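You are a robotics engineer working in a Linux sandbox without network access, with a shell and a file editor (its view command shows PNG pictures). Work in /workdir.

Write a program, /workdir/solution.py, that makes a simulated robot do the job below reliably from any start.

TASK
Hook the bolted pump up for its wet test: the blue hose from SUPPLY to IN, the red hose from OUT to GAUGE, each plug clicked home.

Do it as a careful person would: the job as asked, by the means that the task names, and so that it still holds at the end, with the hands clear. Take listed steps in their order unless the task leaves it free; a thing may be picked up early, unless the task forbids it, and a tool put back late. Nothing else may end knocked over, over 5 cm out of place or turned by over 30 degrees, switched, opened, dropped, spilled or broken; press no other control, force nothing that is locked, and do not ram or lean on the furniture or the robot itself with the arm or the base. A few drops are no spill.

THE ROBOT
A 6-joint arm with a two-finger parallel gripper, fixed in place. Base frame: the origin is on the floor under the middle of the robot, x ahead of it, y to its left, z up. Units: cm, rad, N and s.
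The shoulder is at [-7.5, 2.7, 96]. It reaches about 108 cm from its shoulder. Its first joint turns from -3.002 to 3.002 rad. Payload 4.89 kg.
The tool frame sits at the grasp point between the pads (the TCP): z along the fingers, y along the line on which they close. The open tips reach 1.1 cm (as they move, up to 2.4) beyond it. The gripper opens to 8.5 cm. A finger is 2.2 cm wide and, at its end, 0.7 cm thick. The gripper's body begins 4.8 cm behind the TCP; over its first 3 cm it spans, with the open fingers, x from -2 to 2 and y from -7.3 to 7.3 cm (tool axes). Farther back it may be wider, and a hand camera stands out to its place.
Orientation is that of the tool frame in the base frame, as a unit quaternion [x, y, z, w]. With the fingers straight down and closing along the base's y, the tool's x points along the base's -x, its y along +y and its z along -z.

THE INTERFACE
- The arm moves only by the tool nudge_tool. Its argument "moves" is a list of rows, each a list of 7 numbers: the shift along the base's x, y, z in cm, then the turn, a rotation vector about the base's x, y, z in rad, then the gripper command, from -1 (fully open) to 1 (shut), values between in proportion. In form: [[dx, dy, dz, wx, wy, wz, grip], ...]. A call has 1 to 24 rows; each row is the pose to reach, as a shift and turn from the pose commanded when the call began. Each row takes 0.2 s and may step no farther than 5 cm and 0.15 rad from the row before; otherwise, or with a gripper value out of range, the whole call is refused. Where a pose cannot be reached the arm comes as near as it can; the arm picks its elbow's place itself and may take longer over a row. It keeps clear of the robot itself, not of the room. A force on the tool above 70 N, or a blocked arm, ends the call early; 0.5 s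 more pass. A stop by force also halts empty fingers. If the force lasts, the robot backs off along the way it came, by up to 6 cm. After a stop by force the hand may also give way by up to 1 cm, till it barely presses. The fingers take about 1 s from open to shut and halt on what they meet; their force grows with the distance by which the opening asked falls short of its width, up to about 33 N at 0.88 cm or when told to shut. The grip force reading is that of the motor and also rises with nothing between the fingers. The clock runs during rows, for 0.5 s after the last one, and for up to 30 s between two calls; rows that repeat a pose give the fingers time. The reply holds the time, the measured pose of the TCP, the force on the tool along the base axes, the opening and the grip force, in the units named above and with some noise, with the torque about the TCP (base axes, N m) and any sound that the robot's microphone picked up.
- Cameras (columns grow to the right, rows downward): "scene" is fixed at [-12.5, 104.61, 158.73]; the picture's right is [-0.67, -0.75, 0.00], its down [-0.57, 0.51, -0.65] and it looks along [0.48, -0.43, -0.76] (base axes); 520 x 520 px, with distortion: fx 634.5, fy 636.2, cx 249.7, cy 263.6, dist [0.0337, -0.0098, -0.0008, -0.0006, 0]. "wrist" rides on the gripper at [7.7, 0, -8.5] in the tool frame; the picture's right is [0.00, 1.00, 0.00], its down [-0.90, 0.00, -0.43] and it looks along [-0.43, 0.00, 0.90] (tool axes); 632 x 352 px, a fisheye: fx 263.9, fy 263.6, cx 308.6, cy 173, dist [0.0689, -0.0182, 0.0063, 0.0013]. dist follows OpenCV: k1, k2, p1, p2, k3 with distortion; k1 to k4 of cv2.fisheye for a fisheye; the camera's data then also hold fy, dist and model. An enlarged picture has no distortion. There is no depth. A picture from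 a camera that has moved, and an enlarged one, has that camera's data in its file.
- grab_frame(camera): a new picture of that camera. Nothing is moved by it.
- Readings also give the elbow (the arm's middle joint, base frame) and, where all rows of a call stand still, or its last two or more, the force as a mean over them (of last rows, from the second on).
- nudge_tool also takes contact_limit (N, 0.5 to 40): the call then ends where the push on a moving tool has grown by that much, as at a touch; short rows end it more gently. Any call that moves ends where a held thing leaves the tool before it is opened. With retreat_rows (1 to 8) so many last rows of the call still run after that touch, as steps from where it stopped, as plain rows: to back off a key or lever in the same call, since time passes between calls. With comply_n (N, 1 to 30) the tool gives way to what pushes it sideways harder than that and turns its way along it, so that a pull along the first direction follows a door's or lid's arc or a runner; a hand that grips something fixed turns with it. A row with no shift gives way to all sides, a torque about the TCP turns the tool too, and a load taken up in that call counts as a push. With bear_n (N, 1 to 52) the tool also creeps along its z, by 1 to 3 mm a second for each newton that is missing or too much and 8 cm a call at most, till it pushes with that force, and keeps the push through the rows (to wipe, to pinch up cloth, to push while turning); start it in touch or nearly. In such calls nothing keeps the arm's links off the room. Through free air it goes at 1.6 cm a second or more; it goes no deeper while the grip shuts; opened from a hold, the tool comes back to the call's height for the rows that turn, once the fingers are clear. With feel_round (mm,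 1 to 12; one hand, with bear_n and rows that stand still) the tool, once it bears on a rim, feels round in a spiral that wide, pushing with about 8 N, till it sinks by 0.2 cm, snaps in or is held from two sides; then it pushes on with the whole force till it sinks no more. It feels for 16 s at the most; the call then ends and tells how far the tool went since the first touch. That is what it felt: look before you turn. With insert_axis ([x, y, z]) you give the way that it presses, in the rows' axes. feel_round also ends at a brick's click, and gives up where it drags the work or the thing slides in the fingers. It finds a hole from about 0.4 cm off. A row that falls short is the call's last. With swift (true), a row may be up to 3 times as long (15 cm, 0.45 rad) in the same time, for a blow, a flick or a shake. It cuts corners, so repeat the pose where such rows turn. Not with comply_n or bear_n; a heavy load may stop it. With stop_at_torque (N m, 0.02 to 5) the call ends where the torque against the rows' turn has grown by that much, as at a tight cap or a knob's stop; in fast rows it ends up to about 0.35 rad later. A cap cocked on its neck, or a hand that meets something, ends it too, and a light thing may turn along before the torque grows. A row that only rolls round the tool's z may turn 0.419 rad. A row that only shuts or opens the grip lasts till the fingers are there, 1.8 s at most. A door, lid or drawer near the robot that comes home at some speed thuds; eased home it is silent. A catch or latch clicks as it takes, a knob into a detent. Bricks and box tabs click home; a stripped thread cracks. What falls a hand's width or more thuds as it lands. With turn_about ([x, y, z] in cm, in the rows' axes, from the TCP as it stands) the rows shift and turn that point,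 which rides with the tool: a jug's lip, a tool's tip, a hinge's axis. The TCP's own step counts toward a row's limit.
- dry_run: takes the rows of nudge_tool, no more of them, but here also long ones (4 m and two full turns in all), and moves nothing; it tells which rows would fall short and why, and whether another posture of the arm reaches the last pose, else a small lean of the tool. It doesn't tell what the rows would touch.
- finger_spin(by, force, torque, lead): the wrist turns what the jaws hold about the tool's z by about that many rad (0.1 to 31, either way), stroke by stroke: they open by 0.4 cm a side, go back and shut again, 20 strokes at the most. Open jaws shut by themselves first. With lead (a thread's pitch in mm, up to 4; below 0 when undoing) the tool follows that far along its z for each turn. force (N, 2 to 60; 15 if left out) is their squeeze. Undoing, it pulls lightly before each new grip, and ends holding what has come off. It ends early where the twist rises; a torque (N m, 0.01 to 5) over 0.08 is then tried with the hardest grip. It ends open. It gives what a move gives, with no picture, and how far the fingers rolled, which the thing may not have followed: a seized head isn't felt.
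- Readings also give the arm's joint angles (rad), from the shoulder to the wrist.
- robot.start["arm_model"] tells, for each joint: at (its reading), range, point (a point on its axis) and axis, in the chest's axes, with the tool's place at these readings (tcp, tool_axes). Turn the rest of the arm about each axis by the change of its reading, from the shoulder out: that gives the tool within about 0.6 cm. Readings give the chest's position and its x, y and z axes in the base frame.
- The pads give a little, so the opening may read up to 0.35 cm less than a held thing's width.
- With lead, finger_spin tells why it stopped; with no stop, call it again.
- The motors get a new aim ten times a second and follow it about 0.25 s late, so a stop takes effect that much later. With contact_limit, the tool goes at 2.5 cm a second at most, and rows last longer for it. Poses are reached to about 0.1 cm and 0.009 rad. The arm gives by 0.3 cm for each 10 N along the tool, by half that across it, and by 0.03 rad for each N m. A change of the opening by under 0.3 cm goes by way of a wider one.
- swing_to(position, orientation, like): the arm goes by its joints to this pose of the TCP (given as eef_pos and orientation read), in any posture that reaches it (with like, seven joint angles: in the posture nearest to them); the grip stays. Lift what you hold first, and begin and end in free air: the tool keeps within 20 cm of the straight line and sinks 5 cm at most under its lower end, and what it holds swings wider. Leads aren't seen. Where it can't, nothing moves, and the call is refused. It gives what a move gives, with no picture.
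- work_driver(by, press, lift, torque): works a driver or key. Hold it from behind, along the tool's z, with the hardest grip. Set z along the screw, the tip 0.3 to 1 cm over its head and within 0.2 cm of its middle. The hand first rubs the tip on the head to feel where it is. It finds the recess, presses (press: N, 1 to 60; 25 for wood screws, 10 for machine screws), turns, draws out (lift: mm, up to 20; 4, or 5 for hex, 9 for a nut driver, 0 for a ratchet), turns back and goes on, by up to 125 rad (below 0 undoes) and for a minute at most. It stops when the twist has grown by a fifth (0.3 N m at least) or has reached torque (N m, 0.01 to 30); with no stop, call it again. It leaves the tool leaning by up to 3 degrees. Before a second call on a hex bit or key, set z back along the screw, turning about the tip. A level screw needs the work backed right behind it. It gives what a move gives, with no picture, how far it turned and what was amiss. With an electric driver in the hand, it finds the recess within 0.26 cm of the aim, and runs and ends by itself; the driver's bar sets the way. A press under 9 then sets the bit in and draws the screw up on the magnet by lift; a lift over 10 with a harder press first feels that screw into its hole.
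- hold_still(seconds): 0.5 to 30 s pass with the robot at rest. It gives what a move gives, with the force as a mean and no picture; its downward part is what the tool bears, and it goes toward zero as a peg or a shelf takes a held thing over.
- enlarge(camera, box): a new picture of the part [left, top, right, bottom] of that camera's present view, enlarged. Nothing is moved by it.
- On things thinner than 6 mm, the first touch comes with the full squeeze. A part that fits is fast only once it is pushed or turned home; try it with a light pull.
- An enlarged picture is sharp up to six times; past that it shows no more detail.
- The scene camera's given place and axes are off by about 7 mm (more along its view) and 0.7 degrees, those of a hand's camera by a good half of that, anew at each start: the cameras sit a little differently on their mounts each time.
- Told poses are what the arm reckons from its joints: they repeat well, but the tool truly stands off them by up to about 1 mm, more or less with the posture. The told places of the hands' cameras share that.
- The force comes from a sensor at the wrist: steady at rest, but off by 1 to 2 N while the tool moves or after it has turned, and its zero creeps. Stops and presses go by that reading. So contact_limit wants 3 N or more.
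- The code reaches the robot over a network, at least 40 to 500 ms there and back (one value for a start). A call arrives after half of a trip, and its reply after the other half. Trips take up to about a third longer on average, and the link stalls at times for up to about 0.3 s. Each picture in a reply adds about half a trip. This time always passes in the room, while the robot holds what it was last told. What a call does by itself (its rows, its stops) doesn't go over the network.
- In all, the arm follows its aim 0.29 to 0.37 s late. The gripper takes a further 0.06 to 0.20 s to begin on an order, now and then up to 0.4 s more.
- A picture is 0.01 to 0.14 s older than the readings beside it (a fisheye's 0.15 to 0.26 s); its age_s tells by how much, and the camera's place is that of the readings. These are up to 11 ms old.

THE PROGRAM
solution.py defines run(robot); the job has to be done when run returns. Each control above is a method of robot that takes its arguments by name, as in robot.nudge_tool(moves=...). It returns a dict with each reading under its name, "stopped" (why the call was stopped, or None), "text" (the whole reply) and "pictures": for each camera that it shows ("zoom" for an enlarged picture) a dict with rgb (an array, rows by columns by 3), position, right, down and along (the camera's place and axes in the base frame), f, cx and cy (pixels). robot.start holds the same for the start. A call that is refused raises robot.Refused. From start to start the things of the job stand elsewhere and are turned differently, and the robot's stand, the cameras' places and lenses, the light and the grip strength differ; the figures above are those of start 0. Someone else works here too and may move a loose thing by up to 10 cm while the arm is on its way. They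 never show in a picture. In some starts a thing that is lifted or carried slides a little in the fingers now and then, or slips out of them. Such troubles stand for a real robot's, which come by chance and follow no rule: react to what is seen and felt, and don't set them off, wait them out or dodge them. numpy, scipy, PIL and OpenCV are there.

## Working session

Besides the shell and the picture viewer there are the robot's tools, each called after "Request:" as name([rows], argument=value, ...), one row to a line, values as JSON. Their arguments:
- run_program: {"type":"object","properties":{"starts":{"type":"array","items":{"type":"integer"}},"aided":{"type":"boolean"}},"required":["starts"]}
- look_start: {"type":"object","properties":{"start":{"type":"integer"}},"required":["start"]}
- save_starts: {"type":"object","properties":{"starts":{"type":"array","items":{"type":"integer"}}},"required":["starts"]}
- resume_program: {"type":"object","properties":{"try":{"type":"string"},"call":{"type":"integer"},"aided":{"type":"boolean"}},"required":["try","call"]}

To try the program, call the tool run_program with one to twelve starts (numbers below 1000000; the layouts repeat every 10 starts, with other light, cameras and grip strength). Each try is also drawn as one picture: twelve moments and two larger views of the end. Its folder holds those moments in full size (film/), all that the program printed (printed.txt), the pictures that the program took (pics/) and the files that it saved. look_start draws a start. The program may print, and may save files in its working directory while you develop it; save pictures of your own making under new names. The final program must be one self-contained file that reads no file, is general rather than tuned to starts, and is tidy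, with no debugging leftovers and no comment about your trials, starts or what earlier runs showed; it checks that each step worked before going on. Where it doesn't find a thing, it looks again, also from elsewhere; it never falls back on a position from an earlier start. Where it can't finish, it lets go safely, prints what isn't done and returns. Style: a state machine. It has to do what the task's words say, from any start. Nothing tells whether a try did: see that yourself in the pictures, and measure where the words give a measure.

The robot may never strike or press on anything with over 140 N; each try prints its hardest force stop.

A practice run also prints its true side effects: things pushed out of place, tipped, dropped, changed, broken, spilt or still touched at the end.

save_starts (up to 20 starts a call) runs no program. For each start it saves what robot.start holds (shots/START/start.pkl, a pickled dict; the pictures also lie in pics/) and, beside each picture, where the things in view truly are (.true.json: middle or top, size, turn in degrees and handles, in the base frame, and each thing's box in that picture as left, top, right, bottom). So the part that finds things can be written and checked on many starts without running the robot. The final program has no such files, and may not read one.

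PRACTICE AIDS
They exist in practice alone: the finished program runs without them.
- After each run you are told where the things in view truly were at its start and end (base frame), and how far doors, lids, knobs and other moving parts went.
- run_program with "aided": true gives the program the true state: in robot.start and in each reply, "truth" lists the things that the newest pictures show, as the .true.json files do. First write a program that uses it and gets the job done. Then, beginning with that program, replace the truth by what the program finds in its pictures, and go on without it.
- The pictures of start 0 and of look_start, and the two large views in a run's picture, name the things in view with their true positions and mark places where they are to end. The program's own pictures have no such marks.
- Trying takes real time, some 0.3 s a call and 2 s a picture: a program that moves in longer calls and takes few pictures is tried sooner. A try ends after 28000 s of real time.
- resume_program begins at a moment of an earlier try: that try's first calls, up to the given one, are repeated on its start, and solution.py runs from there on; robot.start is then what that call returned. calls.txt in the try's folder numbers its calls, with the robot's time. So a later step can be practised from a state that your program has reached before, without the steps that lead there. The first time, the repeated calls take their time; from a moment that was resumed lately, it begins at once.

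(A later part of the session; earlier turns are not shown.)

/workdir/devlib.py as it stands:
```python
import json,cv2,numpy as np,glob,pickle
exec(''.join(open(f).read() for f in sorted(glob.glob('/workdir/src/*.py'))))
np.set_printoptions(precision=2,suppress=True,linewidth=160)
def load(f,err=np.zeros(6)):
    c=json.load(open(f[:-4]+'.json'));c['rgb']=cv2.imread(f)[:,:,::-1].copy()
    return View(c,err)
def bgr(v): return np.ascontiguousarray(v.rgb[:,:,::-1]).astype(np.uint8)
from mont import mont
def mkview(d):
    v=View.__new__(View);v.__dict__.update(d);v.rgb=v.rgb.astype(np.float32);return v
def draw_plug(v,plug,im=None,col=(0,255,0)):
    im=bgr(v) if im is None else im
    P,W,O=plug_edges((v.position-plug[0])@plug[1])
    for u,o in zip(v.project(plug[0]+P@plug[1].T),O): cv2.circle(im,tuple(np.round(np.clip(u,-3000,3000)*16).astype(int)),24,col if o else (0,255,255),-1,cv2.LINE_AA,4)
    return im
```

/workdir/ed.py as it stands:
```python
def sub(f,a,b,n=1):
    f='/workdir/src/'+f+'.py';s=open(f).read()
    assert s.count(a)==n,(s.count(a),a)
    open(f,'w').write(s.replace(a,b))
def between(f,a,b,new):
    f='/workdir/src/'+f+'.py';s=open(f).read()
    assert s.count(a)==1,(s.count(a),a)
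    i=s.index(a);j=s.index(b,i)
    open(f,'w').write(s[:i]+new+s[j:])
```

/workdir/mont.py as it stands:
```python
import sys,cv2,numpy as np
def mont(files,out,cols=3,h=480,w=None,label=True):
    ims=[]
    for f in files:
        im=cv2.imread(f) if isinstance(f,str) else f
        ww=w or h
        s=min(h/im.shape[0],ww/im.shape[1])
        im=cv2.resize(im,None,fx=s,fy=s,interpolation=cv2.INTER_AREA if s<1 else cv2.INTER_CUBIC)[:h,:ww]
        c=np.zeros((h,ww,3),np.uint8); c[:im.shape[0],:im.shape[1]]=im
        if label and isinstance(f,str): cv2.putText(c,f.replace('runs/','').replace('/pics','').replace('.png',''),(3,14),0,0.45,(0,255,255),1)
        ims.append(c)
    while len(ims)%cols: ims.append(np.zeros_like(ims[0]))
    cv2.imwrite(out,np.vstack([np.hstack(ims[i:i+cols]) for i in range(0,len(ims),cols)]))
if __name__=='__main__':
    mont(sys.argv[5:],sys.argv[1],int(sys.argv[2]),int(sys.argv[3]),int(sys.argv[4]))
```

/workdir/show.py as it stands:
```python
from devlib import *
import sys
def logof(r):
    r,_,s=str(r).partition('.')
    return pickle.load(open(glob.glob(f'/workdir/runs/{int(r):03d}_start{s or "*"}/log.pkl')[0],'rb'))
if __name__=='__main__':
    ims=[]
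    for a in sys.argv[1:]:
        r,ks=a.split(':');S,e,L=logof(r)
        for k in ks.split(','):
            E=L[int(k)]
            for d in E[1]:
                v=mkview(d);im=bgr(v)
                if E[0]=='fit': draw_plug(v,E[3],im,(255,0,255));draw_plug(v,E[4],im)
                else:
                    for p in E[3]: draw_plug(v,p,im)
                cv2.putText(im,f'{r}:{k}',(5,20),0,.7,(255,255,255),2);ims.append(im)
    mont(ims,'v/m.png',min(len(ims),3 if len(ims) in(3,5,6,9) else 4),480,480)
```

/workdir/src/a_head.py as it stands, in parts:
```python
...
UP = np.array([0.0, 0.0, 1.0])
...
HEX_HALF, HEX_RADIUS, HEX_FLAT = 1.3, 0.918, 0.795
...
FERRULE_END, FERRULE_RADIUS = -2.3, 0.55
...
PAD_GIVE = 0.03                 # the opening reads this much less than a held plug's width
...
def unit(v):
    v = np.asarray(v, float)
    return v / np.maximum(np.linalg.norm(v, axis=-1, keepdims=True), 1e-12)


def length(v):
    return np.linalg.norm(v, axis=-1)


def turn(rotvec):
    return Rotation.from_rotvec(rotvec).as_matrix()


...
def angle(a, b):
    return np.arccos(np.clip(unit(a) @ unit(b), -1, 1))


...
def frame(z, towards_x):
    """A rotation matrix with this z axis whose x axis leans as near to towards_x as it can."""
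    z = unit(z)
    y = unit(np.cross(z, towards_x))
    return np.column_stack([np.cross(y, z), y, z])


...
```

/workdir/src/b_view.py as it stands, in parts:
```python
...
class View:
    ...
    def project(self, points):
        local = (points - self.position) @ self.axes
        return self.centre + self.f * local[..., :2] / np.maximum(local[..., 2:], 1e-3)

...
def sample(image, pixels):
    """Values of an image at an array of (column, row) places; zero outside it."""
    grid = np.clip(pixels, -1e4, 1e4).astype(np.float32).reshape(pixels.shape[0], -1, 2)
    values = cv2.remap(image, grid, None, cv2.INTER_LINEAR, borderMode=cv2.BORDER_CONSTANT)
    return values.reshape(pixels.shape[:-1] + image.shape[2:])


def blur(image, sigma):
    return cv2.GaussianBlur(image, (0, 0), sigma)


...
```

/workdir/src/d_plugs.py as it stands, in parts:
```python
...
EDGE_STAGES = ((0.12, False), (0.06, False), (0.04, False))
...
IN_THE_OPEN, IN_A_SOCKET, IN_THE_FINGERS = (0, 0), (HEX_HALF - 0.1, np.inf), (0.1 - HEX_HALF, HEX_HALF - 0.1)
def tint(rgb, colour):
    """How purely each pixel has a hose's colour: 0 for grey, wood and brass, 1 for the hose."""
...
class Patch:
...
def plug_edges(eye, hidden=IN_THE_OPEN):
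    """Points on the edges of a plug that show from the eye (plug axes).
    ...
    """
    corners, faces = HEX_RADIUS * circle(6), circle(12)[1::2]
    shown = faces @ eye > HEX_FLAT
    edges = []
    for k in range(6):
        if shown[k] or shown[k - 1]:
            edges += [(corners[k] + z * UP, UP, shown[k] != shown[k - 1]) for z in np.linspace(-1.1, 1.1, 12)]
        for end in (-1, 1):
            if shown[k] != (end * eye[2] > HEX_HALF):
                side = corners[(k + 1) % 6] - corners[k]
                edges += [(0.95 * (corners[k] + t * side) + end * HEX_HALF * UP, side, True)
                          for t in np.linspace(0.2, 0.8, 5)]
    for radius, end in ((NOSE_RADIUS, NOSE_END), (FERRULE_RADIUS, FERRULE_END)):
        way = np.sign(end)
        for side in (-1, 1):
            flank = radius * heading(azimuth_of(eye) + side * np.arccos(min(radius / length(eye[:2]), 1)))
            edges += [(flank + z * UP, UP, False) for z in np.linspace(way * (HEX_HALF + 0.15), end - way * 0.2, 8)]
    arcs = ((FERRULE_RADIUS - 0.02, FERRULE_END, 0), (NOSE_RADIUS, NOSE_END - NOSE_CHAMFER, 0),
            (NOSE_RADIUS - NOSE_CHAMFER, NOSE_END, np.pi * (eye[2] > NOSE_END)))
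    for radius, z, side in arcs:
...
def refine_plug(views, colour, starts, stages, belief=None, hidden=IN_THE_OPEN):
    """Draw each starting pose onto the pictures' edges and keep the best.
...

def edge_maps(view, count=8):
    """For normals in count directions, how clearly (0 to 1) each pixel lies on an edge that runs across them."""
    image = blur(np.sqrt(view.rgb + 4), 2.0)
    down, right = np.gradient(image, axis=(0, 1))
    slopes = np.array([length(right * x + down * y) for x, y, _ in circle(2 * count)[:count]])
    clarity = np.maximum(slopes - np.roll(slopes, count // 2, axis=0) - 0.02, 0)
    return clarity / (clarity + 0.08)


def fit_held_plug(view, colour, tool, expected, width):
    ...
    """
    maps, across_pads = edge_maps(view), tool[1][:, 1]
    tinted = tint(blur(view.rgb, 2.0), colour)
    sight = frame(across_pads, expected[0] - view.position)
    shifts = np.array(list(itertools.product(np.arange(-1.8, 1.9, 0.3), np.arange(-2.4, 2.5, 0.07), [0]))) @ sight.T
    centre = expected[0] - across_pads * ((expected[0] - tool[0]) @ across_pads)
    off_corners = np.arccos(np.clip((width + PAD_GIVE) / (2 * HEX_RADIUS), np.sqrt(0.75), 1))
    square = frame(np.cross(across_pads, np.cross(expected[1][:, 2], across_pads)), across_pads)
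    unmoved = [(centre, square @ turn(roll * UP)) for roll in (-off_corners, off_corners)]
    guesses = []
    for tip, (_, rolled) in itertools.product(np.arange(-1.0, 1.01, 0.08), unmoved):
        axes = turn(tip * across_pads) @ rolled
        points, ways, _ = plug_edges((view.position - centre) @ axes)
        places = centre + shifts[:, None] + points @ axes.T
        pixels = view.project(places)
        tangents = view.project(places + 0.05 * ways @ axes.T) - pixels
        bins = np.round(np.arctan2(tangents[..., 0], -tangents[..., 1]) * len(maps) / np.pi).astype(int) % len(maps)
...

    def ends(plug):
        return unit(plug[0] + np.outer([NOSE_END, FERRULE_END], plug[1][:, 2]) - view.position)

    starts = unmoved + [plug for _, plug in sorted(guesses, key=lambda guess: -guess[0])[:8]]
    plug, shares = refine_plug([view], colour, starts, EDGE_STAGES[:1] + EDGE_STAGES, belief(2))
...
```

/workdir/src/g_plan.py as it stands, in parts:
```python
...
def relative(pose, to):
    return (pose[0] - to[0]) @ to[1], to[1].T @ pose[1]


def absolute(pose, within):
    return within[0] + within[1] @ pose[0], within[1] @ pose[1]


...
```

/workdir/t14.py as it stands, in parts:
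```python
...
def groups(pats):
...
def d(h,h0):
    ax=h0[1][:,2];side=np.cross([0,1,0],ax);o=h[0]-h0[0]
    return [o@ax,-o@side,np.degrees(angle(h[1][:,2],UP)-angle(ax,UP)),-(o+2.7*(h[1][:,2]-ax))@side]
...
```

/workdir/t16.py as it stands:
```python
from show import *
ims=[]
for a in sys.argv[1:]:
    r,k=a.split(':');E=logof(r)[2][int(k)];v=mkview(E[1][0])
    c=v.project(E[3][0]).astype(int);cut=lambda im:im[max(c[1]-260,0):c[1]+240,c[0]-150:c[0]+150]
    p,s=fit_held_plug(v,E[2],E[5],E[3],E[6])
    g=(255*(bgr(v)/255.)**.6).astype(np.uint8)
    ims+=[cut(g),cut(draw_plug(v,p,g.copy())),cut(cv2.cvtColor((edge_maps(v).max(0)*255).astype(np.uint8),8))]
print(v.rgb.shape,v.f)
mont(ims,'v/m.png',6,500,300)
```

View /workdir/v/m.png

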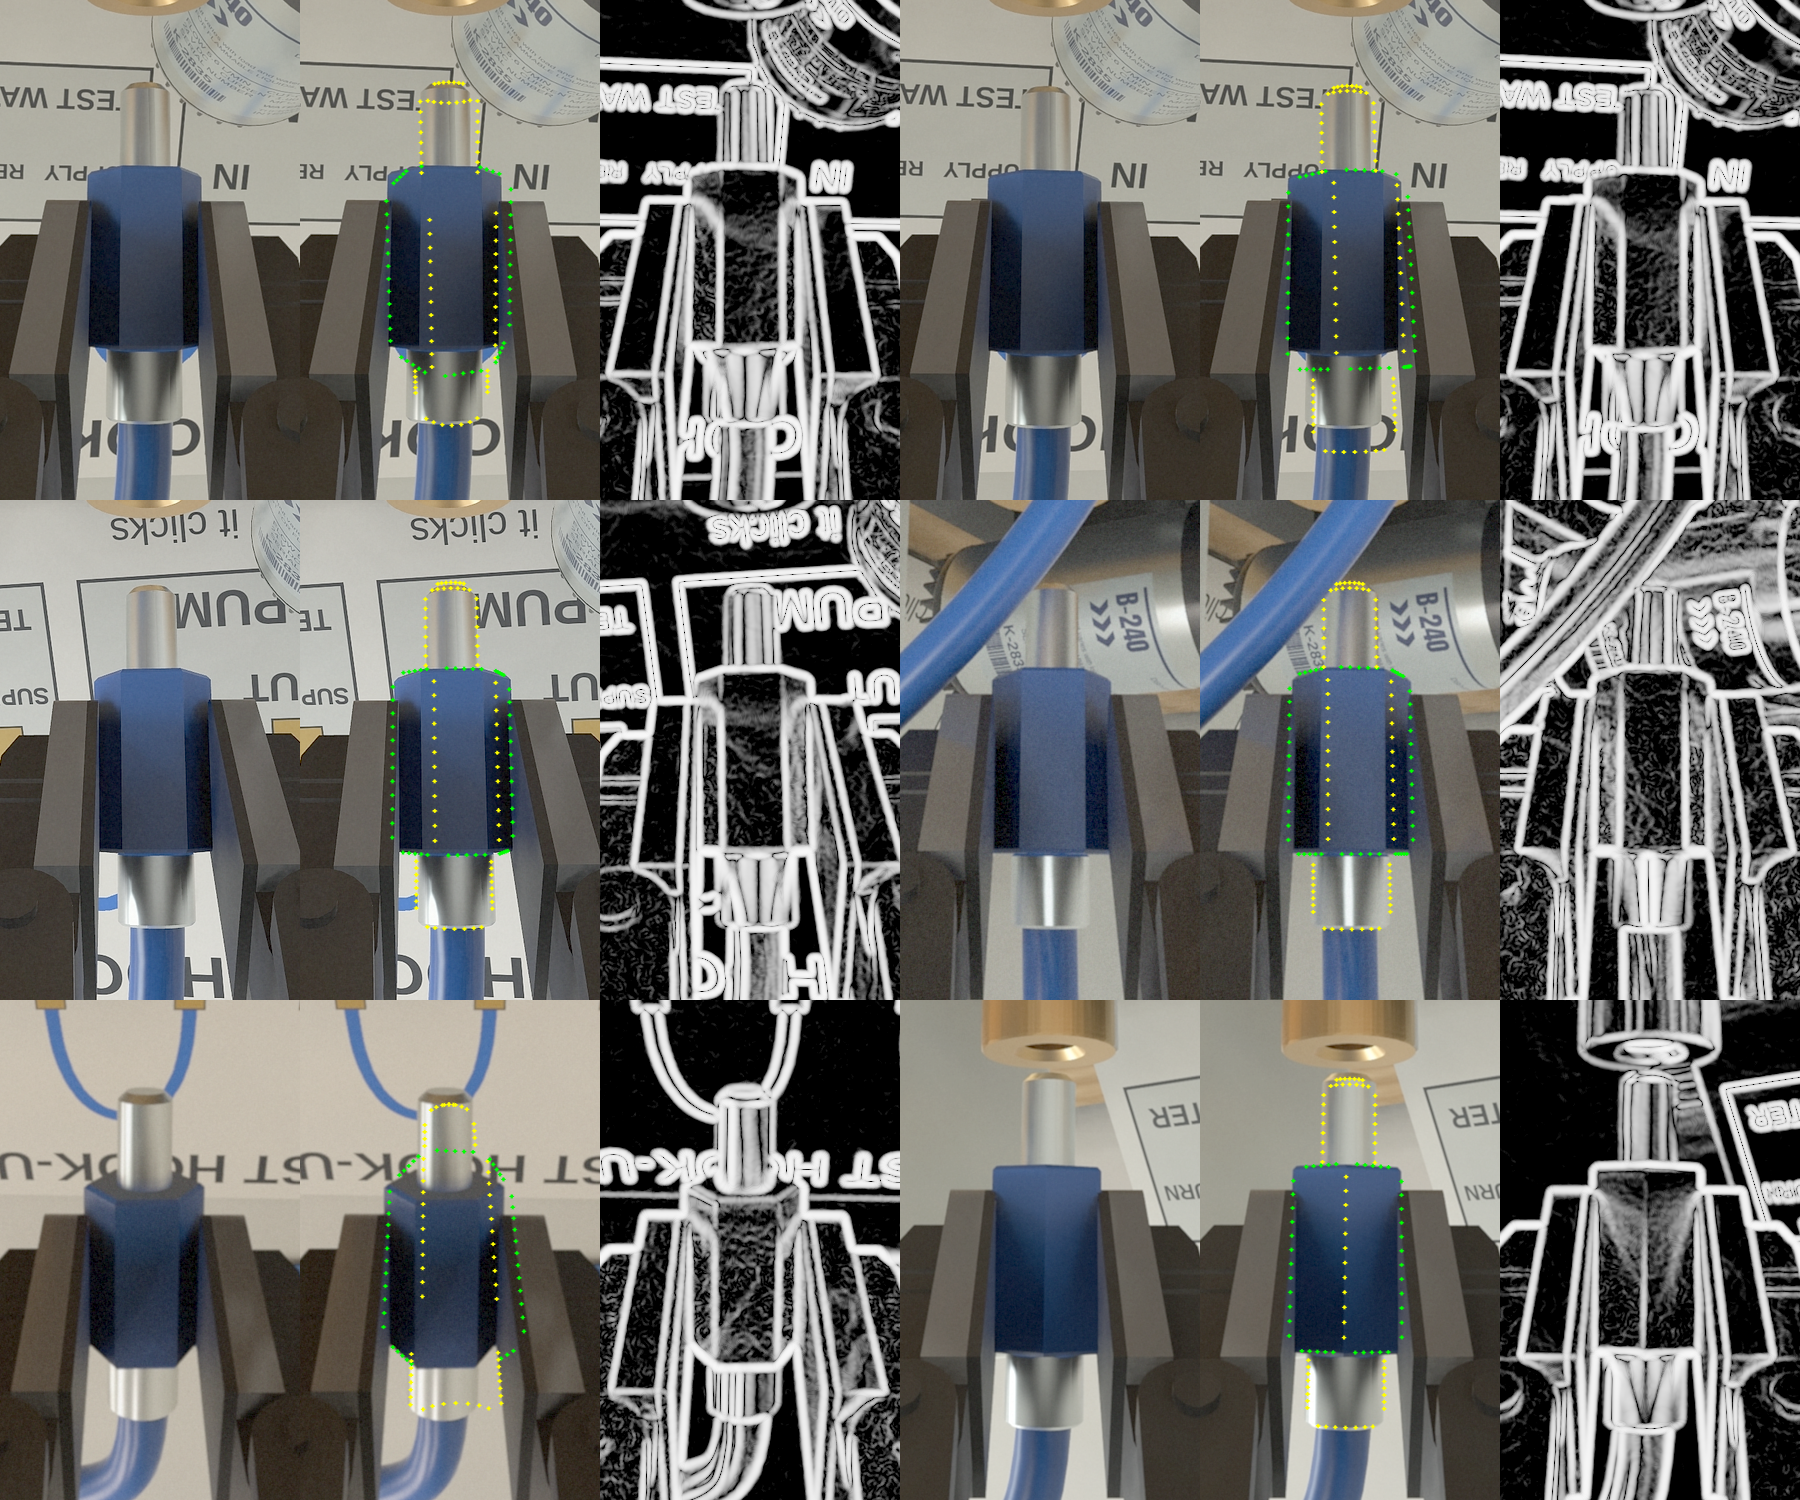

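```bash
cd /workdir && python - <<'EOF'
from ed import *
s=open('src/d_plugs.py').read()
i=s.index('def edge_maps')
s=s[:i]+'''def colour_steps(view, tinted, centres, axes):
    """For a plug at each of these places, how clearly the colour changes at the ends of hexagon and ferrule."""
    points, _, outline = plug_edges((view.position - centres.mean(0)) @ axes, IN_THE_FINGERS)
    z, scores = points[:, 2], np.zeros(len(centres))
    for group, coloured_side in ((outline & (z > 0), -1), (outline & (z < 0), 1), (z == FERRULE_END, -1)):
        for by in (0.04, -0.04, 0.1, -0.1, 0.5, -0.5) if group.any() else ():
            places = centres[:, None] + (points[group] + coloured_side * by * UP) @ axes.T
            scores += np.sign(by) * sample(tinted, view.project(places)).mean(1)
    return scores


def fit_held_plug(view, colour, tool, expected, width, in_doubt=False):
    """The pose of a plug between the pads, however far it has slid or tipped, and the share of its outline found.

    One picture tells distance and tilt only roughly, so the expected pose counts too while the picture agrees with it.
    """
    across_pads = tool[1][:, 1]
    centre = expected[0] - across_pads * ((expected[0] - tool[0]) @ across_pads)
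    sight = frame(across_pads, centre - view.position)
    square = frame(np.cross(across_pads, np.cross(expected[1][:, 2], across_pads)), across_pads)
    off_corners = np.arccos(np.clip((width + PAD_GIVE) / (2 * HEX_RADIUS), np.sqrt(0.75), 1))
    rolled = [square @ turn(roll * UP) for roll in (-off_corners, off_corners)]

    def fit(starts, firmness):
        def belief(plug):
            slid, tipped = plug[0] - centre, plug[1][:, 2] - square[:, 2]
            return [slid @ across_pads / 0.005, tipped @ across_pads / 0.003,
                    firmness * slid @ sight[:, 0], *1.5 * firmness * tipped]
        plug, shares = refine_plug([view], colour, starts, EDGE_STAGES[:1] + EDGE_STAGES, belief, IN_THE_FINGERS)
        return plug, shares[0]

    plug, share = fit([(centre, axes) for axes in rolled], 40)
    tinted = tint(blur(view.rgb, 1.5), colour)
    centres = centre + np.array([(*s, 0) for s in itertools.product(np.arange(-1.6, 1.7, 0.2),
                                                                    np.arange(-2.4, 2.5, 0.04))]) @ sight.T
    guesses = []
    for tip, axes in itertools.product(np.arange(-0.9, 0.91, 0.06), rolled):
        axes = turn(tip * across_pads) @ axes
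        scores = colour_steps(view, tinted, centres, axes)
        guesses.append((scores.max(), (centres[scores.argmax()], axes)))
    guesses.sort(key=lambda guess: -guess[0])
    global DBG;DBG=(colour_steps(view, tinted, plug[0][None], plug[1])[0],guesses[0][0],relative(plug,tool),relative(guesses[0][1],tool))
    return fit([plug for _, plug in guesses[:4]], 1)


'''
open('src/d_plugs.py','w').write(s)
EOF
cat > t15.py <<'EOF'
from t14 import *
import devlib
def job(a):
    k,g=a;rng=np.random.default_rng(k);E=g[0][2];v=mkview(E[1][0])
    p,s=fit_held_plug(v,E[2],E[5],E[3],E[6]);D=devlib.DBG;h0=D[2];out=[[0]*4+d(relative(p,E[5]),h0)+d(D[3],h0)+[s,D[0],D[1]]]
    for r in (0.3,0.8):
        a=rng.uniform(0,6.3);t=rng.normal()*r*.3
        h1=(h0[0]+r*np.array([np.cos(a),0,np.sin(a)]),turn([0,t,0])@h0[1])
        p,s=fit_held_plug(v,E[2],E[5],absolute(h1,E[5]),E[6]);D=devlib.DBG
        out.append(d(D[2],h0)+d(relative(p,E[5]),h0)+d(D[3],h0)+[s,D[0],D[1]])
    return np.array(out)
if __name__=='__main__':
    G=groups(['023*','024*'])
    R=np.array(Pool().map(job,list(enumerate(G))))
    for g,r in zip(G,R):
        x=r[0];print(f'{g[0][0]}:{g[0][1]}',g[0][2][6],x[5:8],x[9:12],x[12:],'| slid',*[f'{y[3]:.2f}:{y[13]/y[14]:.2f}' for y in r[1:]])
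    A=np.vstack(R);print(np.percentile(abs(A[:,4:12]),[50,90,100],axis=0))
EOF
time python t15.py
```

```text
023.0:6 1.81 [-0.   -0.01 -0.  ] [ 0.02 -0.43  0.04] [1.   6.67 6.68] | slid -0.01:0.28 -0.44:-0.10
023.0:11 1.81 [-0.1   2.73 -0.23] [ 0.05 -2.6   0.17] [1.   6.29 6.51] | slid -0.08:0.33 0.97:-0.29
023.0:21 1.81 [0.   0.01 0.  ] [ 0.18 -3.97  0.37] [1.   6.82 6.84] | slid 0.37:0.99 0.68:0.53
023.0:29 1.55 [0.16 1.97 0.07] [-0.03  7.19 -0.37] [0.97 6.93 7.97] | slid 0.64:0.37 -0.42:0.44
023.1:3 1.81 [-0.01  0.01 -0.01] [ 0.03 -0.74  0.06] [0.93 5.13 5.19] | slid -0.10:0.90 -1.00:-0.02
023.1:8 1.55 [ 0.25 -4.72  0.47] [ 0.57 -8.1   0.95] [1.   4.82 6.8 ] | slid 0.12:0.60 0.13:-0.04
023.1:21 1.81 [ 1.35 -6.01  1.63] [  1.38 -14.57   2.06] [0.7  3.12 4.59] | slid -0.35:0.56 0.85:0.81
023.1:25 1.81 [ 1.25 -6.69  1.56] [  1.4 -17.4   2.2] [0.96 3.07 4.52] | slid -0.24:0.40 -0.22:0.07
023.1:30 1.81 [-0.03  0.38 -0.05] [ 0.26 -3.34  0.42] [0.97 6.62 6.82] | slid 0.49:0.97 1.05:0.33
023.1:37 1.78 [0.05 0.09 0.05] [-0.03  2.22 -0.14] [0.97 6.52 6.49] | slid -0.10:1.01 -0.38:-0.05
023.14:3 1.8 [-0.02 -0.26 -0.01] [-0.02  2.5  -0.14] [1.   5.98 6.01] | slid -0.03:0.81 -0.88:0.52
023.14:8 1.8 [-0.03 -0.33 -0.02] [ 0.03  2.15 -0.07] [0.96 5.58 6.09] | slid -0.30:0.38 0.39:-0.00
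023.14:13 1.8 [ 0.01 -0.13  0.02] [-0.02 -0.02 -0.02] [0.97 6.56 6.58] | slid 0.00:0.89 -0.04:-0.17
023.14:18 1.8 [0.02 0.11 0.02] [-0.    2.27 -0.11] [0.97 6.45 6.56] | slid 0.26:0.42 -0.57:0.61
023.2:3 1.81 [-0.01 -0.08 -0.  ] [ 0.14 -3.86  0.32] [1.   5.66 5.66] | slid 0.08:0.71 1.34:0.20
023.2:8 1.76 [0.01 0.08 0.01] [ 0.02 -1.2   0.08] [0.93 4.93 5.05] | slid -0.30:0.75 1.44:0.38
023.2:13 1.76 [0.01 0.11 0.01] [ 0.   -0.85  0.04] [0.83 4.78 5.08] | slid -0.07:0.36 -0.72:-0.11
023.2:21 1.81 [0.01 0.18 0.01] [ 0.17 -4.31  0.37] [1.   6.51 6.61] | slid -0.22:0.75 0.99:-0.07
023.2:26 1.76 [0.02 0.3  0.  ] [-0.03  2.51 -0.15] [0.87 6.24 6.59] | slid 0.42:0.95 1.46:0.13
023.4:6 1.79 [0.03 0.39 0.01] [-0.04  2.84 -0.18] [1.   6.11 6.12] | slid -0.04:0.90 1.12:0.43
023.4:15 1.71 [0.04 0.26 0.03] [ 0.17 -3.22  0.32] [0.9  6.12 7.31] | slid 0.14:0.85 -0.12:-0.14
023.4:20 1.79 [-0.    0.14 -0.01] [-0.01  2.58 -0.14] [0.93 6.63 6.79] | slid -0.56:0.89 -1.62:-0.10
023.4:25 1.79 [0.01 0.16 0.01] [ 0.16 -0.05  0.16] [1.   6.69 6.72] | slid 0.40:0.93 0.32:-0.34
023.5:3 1.85 [0.04 0.54 0.02] [0.17 2.1  0.07] [0.97 6.76 6.65] | slid -0.10:0.97 1.58:-0.12
023.5:8 1.81 [0.08 0.4  0.06] [-0.03  5.77 -0.3 ] [0.96 4.68 4.84] | slid 0.20:0.86 0.37:-0.05
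023.5:18 1.81 [-0.04  0.19 -0.05] [ 0.22 -2.79  0.35] [1.   7.26 6.88] | slid 0.15:0.32 1.95:-0.51
023.5:23 1.76 [-0.03 -0.19 -0.02] [ 0.01 -0.5   0.04] [1.   7.02 7.07] | slid 0.89:0.55 -1.22:-0.28
023.6:3 1.79 [0.05 0.59 0.02] [ 0.15 -4.21  0.35] [1.   5.75 5.97] | slid -0.39:0.31 0.96:-0.32
023.6:8 1.79 [ 0.02  0.46 -0.01] [0.16 3.03 0.02] [0.9  4.42 5.  ] | slid -0.24:0.72 -0.27:0.10
023.6:16 1.79 [0.06 0.61 0.03] [ 0.1  -3.65  0.27] [1.   6.38 6.66] | slid -0.07:0.34 0.48:-0.13
023.6:21 1.6 [0.17 1.45 0.1 ] [ 0.16  4.74 -0.07] [0.96 7.16 7.66] | slid 0.05:0.89 -0.09:-0.13
023.7:3 1.82 [-0.04 -0.21 -0.03] [ 0.06  2.67 -0.07] [0.97 5.67 5.65] | slid -0.42:0.93 0.27:-0.04
023.7:8 1.82 [-0.01 -0.05 -0.01] [ 0.02  6.2  -0.28] [1.   4.78 5.03] | slid -0.11:0.39 0.28:0.64
023.7:16 1.82 [-0.03 -0.05 -0.03] [ 0.08  2.24 -0.03] [1.   7.4  7.21] | slid 0.36:0.98 -0.66:0.37
023.7:21 1.75 [-0.05 -0.54 -0.02] [-0.14  3.23 -0.29] [1.   6.45 7.4 ] | slid 0.09:0.26 0.27:0.09
023.8:3 1.79 [ 0.01  0.29 -0.  ] [-0.01 -0.89  0.03] [0.97 6.49 6.56] | slid 0.04:0.89 -1.22:0.30
023.8:8 1.79 [0.02 0.19 0.01] [-0.03 -0.51 -0.01] [1.   5.24 5.53] | slid 0.20:0.34 -0.54:0.61
023.8:16 1.79 [ 0.01  0.41 -0.  ] [ 0.16  3.88 -0.02] [0.97 6.73 6.99] | slid 0.02:0.81 -0.67:-0.13
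023.8:21 1.71 [ 0.11  2.32 -0.  ] [-0.03  3.37 -0.18] [1.   6.73 7.43] | slid 0.04:0.93 -1.31:0.16
023.9:3 1.8 [ 0.03  0.65 -0.  ] [ 0.16 -0.51  0.18] [0.97 6.13 6.51] | slid 0.09:0.29 0.52:-0.38
023.9:8 1.8 [0.09 0.75 0.06] [ 0.15  6.99 -0.18] [1.   4.7  5.56] | slid 0.09:0.33 -1.21:0.35
023.9:18 1.8 [0.02 0.16 0.01] [ 0.16 -0.66  0.19] [1.   7.32 7.23] | slid -0.32:0.93 -0.21:-0.17
023.9:23 1.76 [ 0.04 -0.01  0.04] [-0.07  2.8  -0.2 ] [0.87 6.2  6.74] | slid 0.01:0.66 -1.40:0.70
024.11:3 1.81 [-0.14  3.91 -0.33] [ 0.01 -0.23  0.02] [0.97 6.1  6.14] | slid -0.32:0.96 0.07:-0.31
024.11:8 1.55 [ 0.07 -0.47  0.1 ] [ 0.28 -7.47  0.63] [1.   6.11 7.31] | slid 0.01:0.35 0.05:0.51
024.3:3 1.79 [-0.02  0.46 -0.05] [ 0.01 -0.86  0.05] [1.   6.54 6.82] | slid 0.22:0.30 -1.23:0.08
024.3:8 1.76 [0.09 1.12 0.03] [-0.06  3.17 -0.21] [1.   5.86 6.19] | slid -0.62:0.81 0.19:0.37
[[ 0.    0.03  0.3   0.02  0.02  0.1   2.19  0.14]
 [ 0.03  0.15  3.55  0.26  0.06  0.25  6.83  0.38]
 [ 1.02  1.73  8.61  2.08  0.86  1.5  19.09  2.26]]
real	2m51.177s
user	5m17.574s
sys	0m1.283s
```

```bash
cd /workdir && python - <<'EOF'
from ed import *
sub('d_plugs','''            if shown[k] != (end * eye[2] > HEX_HALF):
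                side = corners[(k + 1) % 6] - corners[k]
                edges += [(0.95 * (corners[k] + t * side) + end * HEX_HALF * UP, side, True)
''','''            end_shown = end * eye[2] > HEX_HALF
            if shown[k] or end_shown:
                side = corners[(k + 1) % 6] - corners[k]
                edges += [(0.95 * (corners[k] + t * side) + end * HEX_HALF * UP, side, shown[k] != end_shown)
''')
between('d_plugs','''    z, scores = points''','''def fit_held_plug''','''
    def step(group, coloured_side):
        offsets = coloured_side * np.array([0.04, -0.04, 0.1, -0.1, 0.5, -0.5])
        places = centres[:, None, None] + (points[group][:, None] + np.outer(offsets, UP)) @ axes.T
        return sample(tinted, view.project(places)).mean(1) @ ([1, -1] * 3) if group.any() else 0

    z = points[:, 2]
    front = np.maximum(step(outline & (z > 0), -1), step(~outline & (z == HEX_HALF), -1))   # its face may be too dark
    return front + step(outline & (z < 0), 1) + step(z == FERRULE_END, -1)


''')
between('d_plugs','''    plug, share = fit([(centre, axes) for axes in rolled], 40)''','''    tinted = tint(blur(view.rgb, 1.5)''','''    def ends(plug):
        return unit(plug[0] + np.outer([HEX_HALF, FERRULE_END], plug[1][:, 2]) - view.position)

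''')
between('d_plugs','''    guesses.sort(key=lambda guess: -guess[0])''','''

''','''    plug, share = fit([plug for _, plug in sorted(guesses, key=lambda guess: -guess[0])[:4]], 1)
    seen_shift = length(ends(plug) - ends((centre, square))).max() * length(centre - view.position)
    if in_doubt or seen_shift > 0.2 or angle(plug[1][:, 2], square[:, 2]) > 0.12:
        return plug, share
    return fit([(centre, axes) for axes in rolled] + [plug], 40)''')
EOF
cat > t15.py <<'EOF'
from t14 import *
def job(a):
    k,g=a;rng=np.random.default_rng(k);E=g[0][2];v=mkview(E[1][0])
    p,s=fit_held_plug(v,E[2],E[5],E[3],E[6]);h0=relative(p,E[5]);out=[[0]*4+d(h0,relative(E[3],E[5]))+[s]]
    for r in (0.3,0.8):
        a=rng.uniform(0,6.3);t=rng.normal()*r*.3
        h1=(h0[0]+r*np.array([np.cos(a),0,np.sin(a)]),turn([0,t,0])@h0[1])
        p,s=fit_held_plug(v,E[2],E[5],absolute(h1,E[5]),E[6])
        out.append(d(h1,h0)+d(relative(p,E[5]),h0)+[s])
    return np.array(out)
if __name__=='__main__':
    G=groups(['023*','024*'])
    R=Pool().map(job,list(enumerate(G)))
    for g,r in zip(G,R):
        for x in r:
            if abs(x[7])>.17 or abs(x[6])>4 or x[8]<.6: print(f'{g[0][0]}:{g[0][1]}',g[0][2][6],x)
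    A=np.vstack(R);print(np.percentile(abs(A[:,4:8]),[50,90],axis=0))
EOF
time python t15.py
```

```text
023.0:11 1.81 [-0.25  0.16  4.24 -0.04  0.04 -0.23  5.75 -0.5   1.  ]
023.0:11 1.81 [  0.77   0.2  -17.92   1.03   0.04  -0.22   5.38  -0.47   1.  ]
023.0:21 1.81 [ 0.15  0.26 -2.7   0.39 -0.04  0.23 -3.04  0.37  1.  ]
023.1:8 1.55 [-0.07 -0.29 -6.83  0.03  0.02 -0.26 -7.8   0.11  0.95]
023.1:8 1.55 [-0.71  0.37  5.78  0.1  -0.04  0.23 -5.16  0.47  1.  ]
023.1:21 1.81 [ 0.    0.    0.    0.   -0.49  0.82 -6.95  1.15  0.76]
023.1:21 1.81 [-0.29  0.75 -1.9   0.83 -0.32  0.73 -2.59  0.85  0.58]
023.1:25 1.81 [ 0.    0.    0.    0.   -0.45  0.81 -6.98  1.13  0.84]
023.14:3 1.8 [-0.14 -0.79  3.67 -0.96  0.02 -0.8   4.05 -0.99  0.87]
023.2:3 1.81 [-0.05 -0.3  -5.05 -0.06  0.02 -0.24 -5.22  0.01  1.  ]
023.2:21 1.81 [ 0.01 -0.3   1.75 -0.38 -0.02 -0.27 -0.87 -0.23  0.97]
023.2:26 1.76 [-0.08  0.29 -5.83  0.56 -0.01  0.22 -4.26  0.42  0.95]
023.4:6 1.79 [-0.11  0.28  5.13  0.04  0.03  0.22  5.44 -0.04  1.  ]
023.4:25 1.79 [-0.01  0.3  -6.21  0.59  0.01  0.24 -1.1   0.3   1.  ]
023.6:8 1.79 [-0.04 -0.3   0.68 -0.33 -0.   -0.25 -0.83 -0.21  0.88]
023.8:3 1.79 [0.04 0.3  3.98 0.11 0.01 0.24 4.6  0.03 1.  ]
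023.8:21 1.71 [-0.21  0.21  0.71  0.18  0.03 -0.06  4.35 -0.26  1.  ]
023.9:23 1.76 [-0.15 -0.26 -5.36 -0.01 -0.02 -0.25 -5.37  0.    0.87]
024.11:3 1.81 [-0.29 -0.08  3.5  -0.24  0.02 -0.15  4.37 -0.36  0.97]
024.3:8 1.76 [ 0.06 -0.29  6.28 -0.59  0.04 -0.27  7.59 -0.62  0.97]
[[0.01 0.03 0.49 0.03]
 [0.07 0.23 4.05 0.21]]
real	3m29.306s
user	6m35.983s
sys	0m1.568s
```

```bash
cd /workdir && sed -i 's/edge_maps(v).max(0)/tint(blur(v.rgb,1.5),E[2])/' t16.py && python t16.py 23.1:21 23.1:25 23.1:8 23.14:3 && python - <<'EOF'
from show import *
E=logof('23.1')[2][21];v=mkview(E[1][0]);c=v.project(E[3][0]).astype(int)
b=blur(v.rgb,1.5)
for r in range(c[1]-110,c[1]+190,12): print(r-c[1],b[r,c[0]-12].round(),b[r,c[0]+30].round(),b[r,c[0]+62].round())
EOF
```

```text
(632, 632, 3) 951.8
-110 [90. 88. 79.] [170. 158. 138.] [170. 158. 138.]
-98 [83. 81. 73.] [82. 76. 67.] [168. 155. 137.]
-86 [75. 72. 66.] [58. 54. 50.] [160. 150. 131.]
-74 [52. 54. 63.] [41. 40. 39.] [170. 159. 138.]
-62 [36. 39. 46.] [32. 38. 51.] [157. 146. 127.]
-50 [18. 29. 50.] [23. 33. 54.] [151. 141. 123.]
-38 [16. 26. 47.] [15. 27. 47.] [27. 23. 18.]
-26 [13. 24. 42.] [ 9. 21. 40.] [21. 18. 14.]
-14 [11. 21. 37.] [ 5. 10. 21.] [18. 15. 12.]
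-2 [10. 18. 32.] [ 4.  6. 12.] [18. 14. 11.]
10 [10. 14. 24.] [3. 4. 9.] [17. 13. 10.]
22 [11. 15. 24.] [3. 3. 8.] [17. 14. 11.]
34 [11. 15. 24.] [2. 2. 7.] [17. 15. 14.]
46 [12. 16. 27.] [3. 4. 7.] [22. 21. 23.]
58 [16. 21. 33.] [2. 4. 8.] [27. 26. 30.]
70 [17. 23. 38.] [2. 4. 7.] [30. 30. 34.]
82 [21. 28. 45.] [ 6.  7. 11.] [35. 34. 37.]
94 [23. 31. 49.] [10. 10. 16.] [42. 39. 40.]
106 [45. 49. 63.] [152. 142. 126.] [49. 46. 44.]
118 [169. 163. 151.] [157. 148. 129.] [55. 51. 47.]
130 [170. 164. 151.] [159. 149. 131.] [60. 55. 49.]
142 [169. 163. 151.] [160. 150. 132.] [61. 56. 50.]
154 [165. 160. 148.] [162. 152. 134.] [64. 59. 53.]
166 [ 60.  70. 102.] [163. 154. 135.] [64. 60. 55.]
178 [ 61.  71. 103.] [162. 152. 133.] [65. 61. 55.]
```

View /workdir/v/m.png

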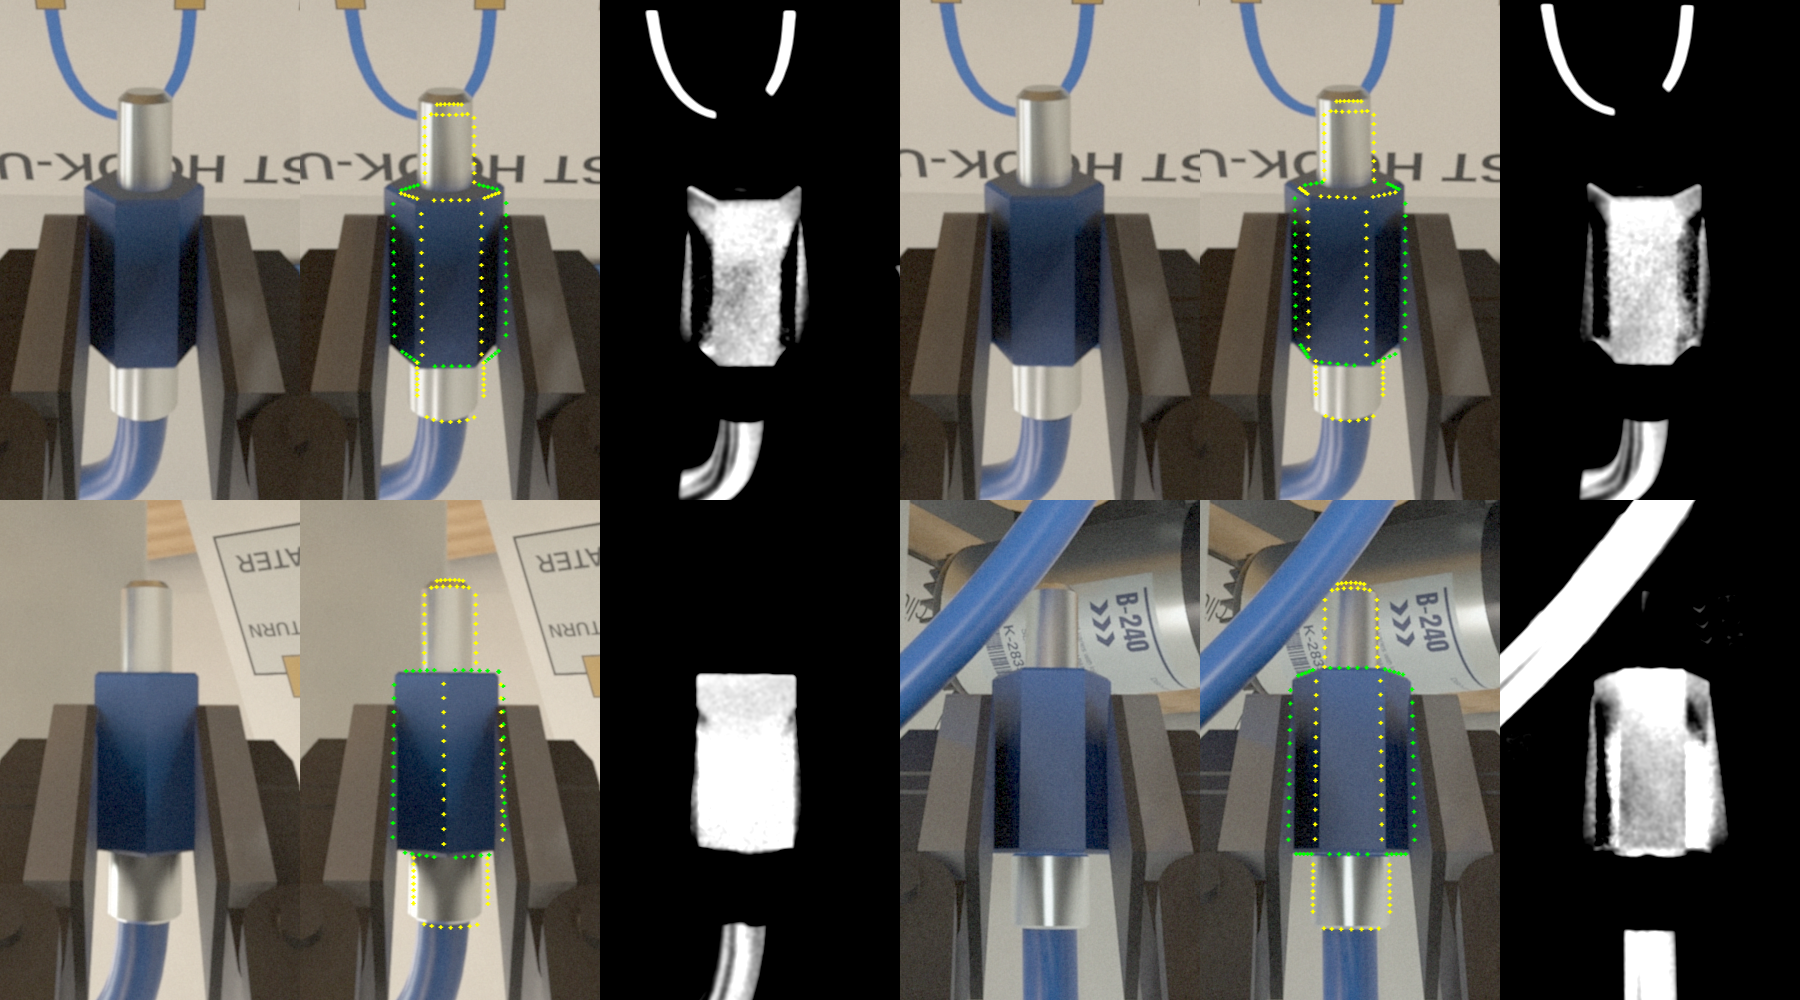

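```bash
cd /workdir && python - <<'EOF'
from ed import *
sub('d_plugs','''    tinted = tint(blur(view.rgb, 1.5), colour)
''','''    image = blur(view.rgb, 1.5)
    tinted = np.maximum(tint(image, colour), np.clip(2 - image.max(-1) / 15, 0, 1))    # its shaded sides look black
''')
sub('d_plugs','''    rolled = [square @ turn(roll * UP) for roll in (-off_corners, off_corners)]''','''    unmoved = [(centre, square @ turn(roll * UP)) for roll in (-off_corners, off_corners)]''')
sub('d_plugs','''for tip, axes in itertools.product(np.arange(-0.9, 0.91, 0.06), rolled):
        axes = turn(tip * across_pads) @ axes''','''for tip, (_, rolled) in itertools.product(np.arange(-0.9, 0.91, 0.06), unmoved):
        axes = turn(tip * across_pads) @ rolled''')
sub('d_plugs','fit([plug for _, plug in sorted','fit(unmoved + [plug for _, plug in sorted')
sub('d_plugs','fit([(centre, axes) for axes in rolled] + [plug], 40)','fit(unmoved + [plug], 40)')
EOF
time python t15.py
```

```text
023.0:11 1.81 [-0.25  0.16  4.24 -0.04  0.04 -0.23  5.75 -0.5   1.  ]
023.0:11 1.81 [  0.77   0.2  -17.92   1.03   0.04  -0.22   5.38  -0.47   1.  ]
023.0:21 1.81 [ 0.15  0.26 -2.7   0.39 -0.04  0.23 -3.04  0.37  1.  ]
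023.1:8 1.55 [-0.07 -0.29 -6.83  0.03  0.02 -0.26 -8.07  0.11  0.95]
023.1:8 1.55 [-0.71  0.37  5.78  0.1  -0.04  0.23 -5.16  0.47  1.  ]
023.1:21 1.81 [ 0.    0.    0.    0.   -0.49  0.82 -6.95  1.15  0.76]
023.1:21 1.81 [-0.3   0.04  9.16 -0.39 -0.27  0.71 -9.27  1.14  0.62]
023.1:21 1.81 [ -0.29   0.75  -1.9    0.83  -0.31   0.78 -10.6    1.28   0.88]
023.1:25 1.81 [ 0.    0.    0.    0.   -0.45  0.81 -6.98  1.13  0.84]
023.14:3 1.8 [-0.14 -0.79  3.67 -0.96  0.02 -0.8   3.97 -0.99  0.87]
023.14:18 1.8 [-0.22 -0.77  0.96 -0.81 -0.18 -0.76 -3.29 -0.6   0.78]
023.2:3 1.81 [-0.05 -0.3  -5.05 -0.06  0.02 -0.24 -5.22  0.01  1.  ]
023.2:8 1.76 [-0.26 -0.15  4.04 -0.35 -0.21 -1.   31.63 -2.41  0.5 ]
023.2:21 1.81 [ 0.01 -0.3   1.75 -0.38 -0.03 -0.27 -1.   -0.23  1.  ]
023.2:26 1.76 [-0.08  0.29 -5.83  0.56 -0.02  0.21 -4.07  0.41  0.9 ]
023.4:6 1.79 [-0.11  0.28  5.13  0.04  0.03  0.22  5.44 -0.04  1.  ]
023.4:25 1.79 [-0.01  0.3  -6.21  0.59  0.02  0.23 -2.62  0.35  0.96]
023.4:25 1.79 [ 0.79 -0.11 -8.56  0.29  0.86 -0.1  -9.2   0.33  0.13]
023.6:8 1.79 [-0.04 -0.3   0.68 -0.33 -0.   -0.25 -0.83 -0.21  0.88]
023.7:3 1.82 [ 0.09 -0.29  1.36 -0.35  0.02 -0.24  3.8  -0.42  1.  ]
023.8:3 1.79 [0.04 0.3  3.98 0.11 0.01 0.25 4.43 0.04 1.  ]
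023.8:21 1.71 [-0.21  0.21  0.71  0.18  0.03 -0.06  4.35 -0.26  1.  ]
023.8:21 1.71 [ 0.36 -0.71 12.   -1.27  0.03 -0.05  4.44 -0.26  1.  ]
023.9:23 1.76 [-0.15 -0.26 -5.36 -0.01 -0.02 -0.25 -5.4   0.    0.87]
024.11:3 1.81 [-0.29 -0.08  3.5  -0.24  0.02 -0.14  4.4  -0.34  0.97]
024.3:8 1.76 [ 0.06 -0.29  6.28 -0.59  0.04 -0.27  7.59 -0.62  0.97]
[[0.01 0.03 0.51 0.03]
 [0.08 0.24 4.44 0.35]]
real	3m30.510s
user	6m47.026s
sys	0m1.533s
```

```bash
cd /workdir && python - <<'EOF'
from ed import *
sub('d_plugs','''    image = blur(view.rgb, 1.5)
    tinted = np.maximum(tint(image, colour), np.clip(2 - image.max(-1) / 15, 0, 1))    # its shaded sides look black
''','''    tinted = tint(blur(view.rgb, 1.5), colour)
''')
sub('d_plugs','fit(unmoved + [plug for _, plug in sorted','fit([plug for _, plug in sorted')
EOF
cat > t17.py <<'EOF'
from show import *
from t14 import d
import devlib
E=logof('23.1')[2][21];v=mkview(E[1][0]);h0=relative(E[3],E[5])
_r=devlib.refine_plug
def r(views,colour,starts,*a):
    for s in starts+[E[3]]:
        p,sh=_r(views,colour,[s],*a);print(np.array(d(relative(s,E[5]),h0)),np.array(d(relative(p,E[5]),h0)),sh,colour_steps(v,tint(blur(v.rgb,1.5),colour),s[0][None],s[1]))
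    return _r(views,colour,starts,*a)
devlib.refine_plug=r
fit_held_plug(v,E[2],E[5],E[3],E[6])
im=bgr(v);im=(255*(im/255.)**.6).astype(np.uint8);draw_plug(v,E[3],im);cv2.imwrite('v/m.png',cv2.resize(im[60:520,170:460],None,fx=2,fy=2))
EOF
python t17.py
```

```text
[ -0.53   0.86 -10.31   1.35] [-0.49  0.82 -6.95  1.15] [np.float64(0.76)] [4.86]
[ -0.53   0.86 -10.31   1.35] [-0.49  0.82 -6.95  1.15] [np.float64(0.76)] [4.86]
[-0.41  0.69 -6.88  1.02] [-0.48  0.75 -7.84  1.12] [np.float64(0.7894736842105263)] [4.83]
[-0.41  0.69 -6.88  1.02] [-0.48  0.75 -7.84  1.12] [np.float64(0.7894736842105263)] [4.83]
[0. 0. 0. 0.] [-0.23  0.28 -8.7   0.68] [np.float64(0.64)] [3.23]
```

View /workdir/v/m.png

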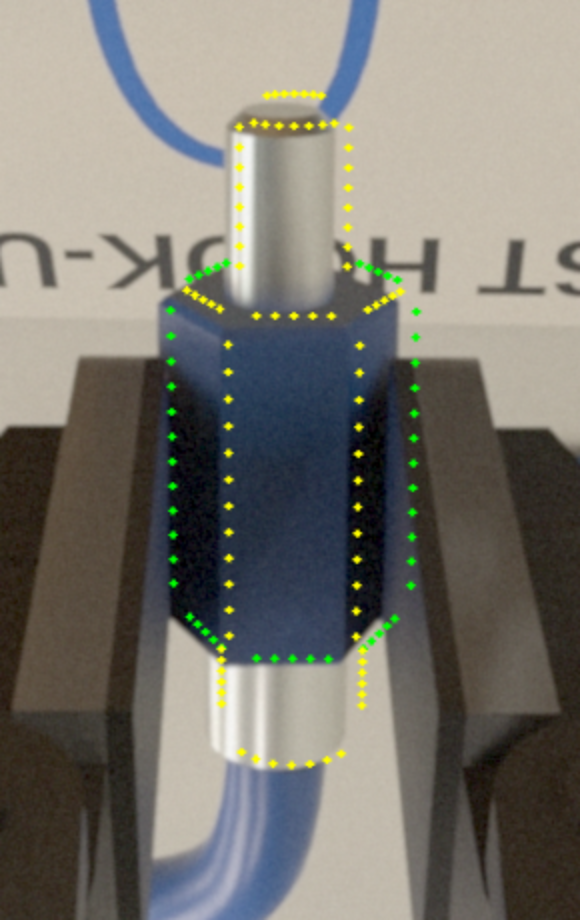

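```bash
cd /workdir && python - <<'EOF'
from ed import *
sub('d_plugs','slid @ across_pads / 0.005, tipped @ across_pads / 0.003','slid @ across_pads / 0.05, tipped @ across_pads / 0.005')
between('d_plugs','''    centres = centre + np.array([(*s, 0)''','''    guesses = []
    for tip''','''    shifts = itertools.product(np.arange(-1.6, 1.7, 0.2), np.arange(-2.0, 2.01, 0.05), (-0.1, 0, 0.1))
    centres = centre + np.array(list(shifts)) @ sight.T
''')
sub('d_plugs','np.array([0.04, -0.04, 0.1, -0.1, 0.5, -0.5])','np.array([0.05, -0.05, 0.3, -0.3])')
sub('d_plugs','@ ([1, -1] * 3)','@ [2, -2, 1, -1]')
sub('d_plugs','np.arange(-0.9, 0.91, 0.06)','np.arange(-0.8, 0.81, 0.08)')
EOF
time python t15.py
```

```text
023.0:11 1.81 [-0.25  0.17  4.24 -0.03  0.04 -0.27  7.83 -0.63  1.  ]
023.0:11 1.81 [  0.78   0.17 -17.92   1.     0.05  -0.25   7.72  -0.61   1.  ]
023.0:21 1.81 [ 0.15  0.26 -2.7   0.39 -0.04  0.21 -3.06  0.35  1.  ]
023.1:8 1.55 [-0.06 -0.29 -6.83  0.03 -0.06 -0.31 -5.26 -0.07  0.75]
023.1:8 1.55 [-0.71  0.36  5.78  0.09 -0.04  0.34 -4.42  0.54  0.97]
023.1:21 1.81 [ 0.    0.    0.    0.   -0.47  0.74 -3.1   0.89  0.8 ]
023.1:21 1.81 [-0.3   0.02  9.16 -0.41  0.36 -0.74  3.78 -0.92  0.52]
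023.1:21 1.81 [-0.34  0.72 -1.9   0.81  0.36 -0.73  3.68 -0.9   0.56]
023.1:25 1.81 [ 0.    0.    0.    0.   -0.44  0.81 -7.24  1.15  0.84]
023.1:25 1.81 [-0.28 -0.12  1.54 -0.19  0.28 -0.78  6.91 -1.1   0.68]
023.1:25 1.81 [ -0.17  -0.78 -12.25  -0.21   0.28  -0.78   6.91  -1.11   0.68]
023.1:30 1.81 [ 0.03  0.3  -6.89  0.62 -0.05  0.21 -5.47  0.46  1.  ]
023.14:3 1.8 [-0.14 -0.79  3.67 -0.96 -0.14 -0.78  1.26 -0.84  0.73]
023.2:21 1.81 [ 0.01 -0.3   1.75 -0.38  0.01 -0.25  1.44 -0.32  1.  ]
023.2:26 1.76 [-0.08  0.29 -5.83  0.56 -0.    0.24 -3.59  0.41  0.87]
023.4:6 1.79 [-0.11  0.28  5.13  0.04  0.02  0.2   5.   -0.04  1.  ]
023.4:25 1.79 [-0.01  0.3  -6.21  0.59  0.    0.21 -0.75  0.25  1.  ]
023.6:8 1.79 [-0.04 -0.3   0.68 -0.33  0.   -0.24 -0.65 -0.21  0.91]
023.7:3 1.82 [ 0.09 -0.29  1.36 -0.35  0.02 -0.25  3.99 -0.44  0.97]
024.11:8 1.55 [ 0.    0.    0.    0.   -0.06  0.22 -7.46  0.57  0.87]
024.11:8 1.55 [ 0.3   0.01  0.53 -0.02  0.03 -0.03  7.54 -0.38  0.97]
024.11:8 1.55 [-0.19  0.78 15.63  0.05  0.03 -0.03  7.6  -0.39  1.  ]
024.3:8 1.76 [ 0.06 -0.29  6.28 -0.59  0.03 -0.27  7.09 -0.6   1.  ]
[[0.01 0.03 0.61 0.03]
 [0.08 0.25 3.78 0.41]]
real	2m48.892s
user	5m26.421s
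sys	0m1.471s
```

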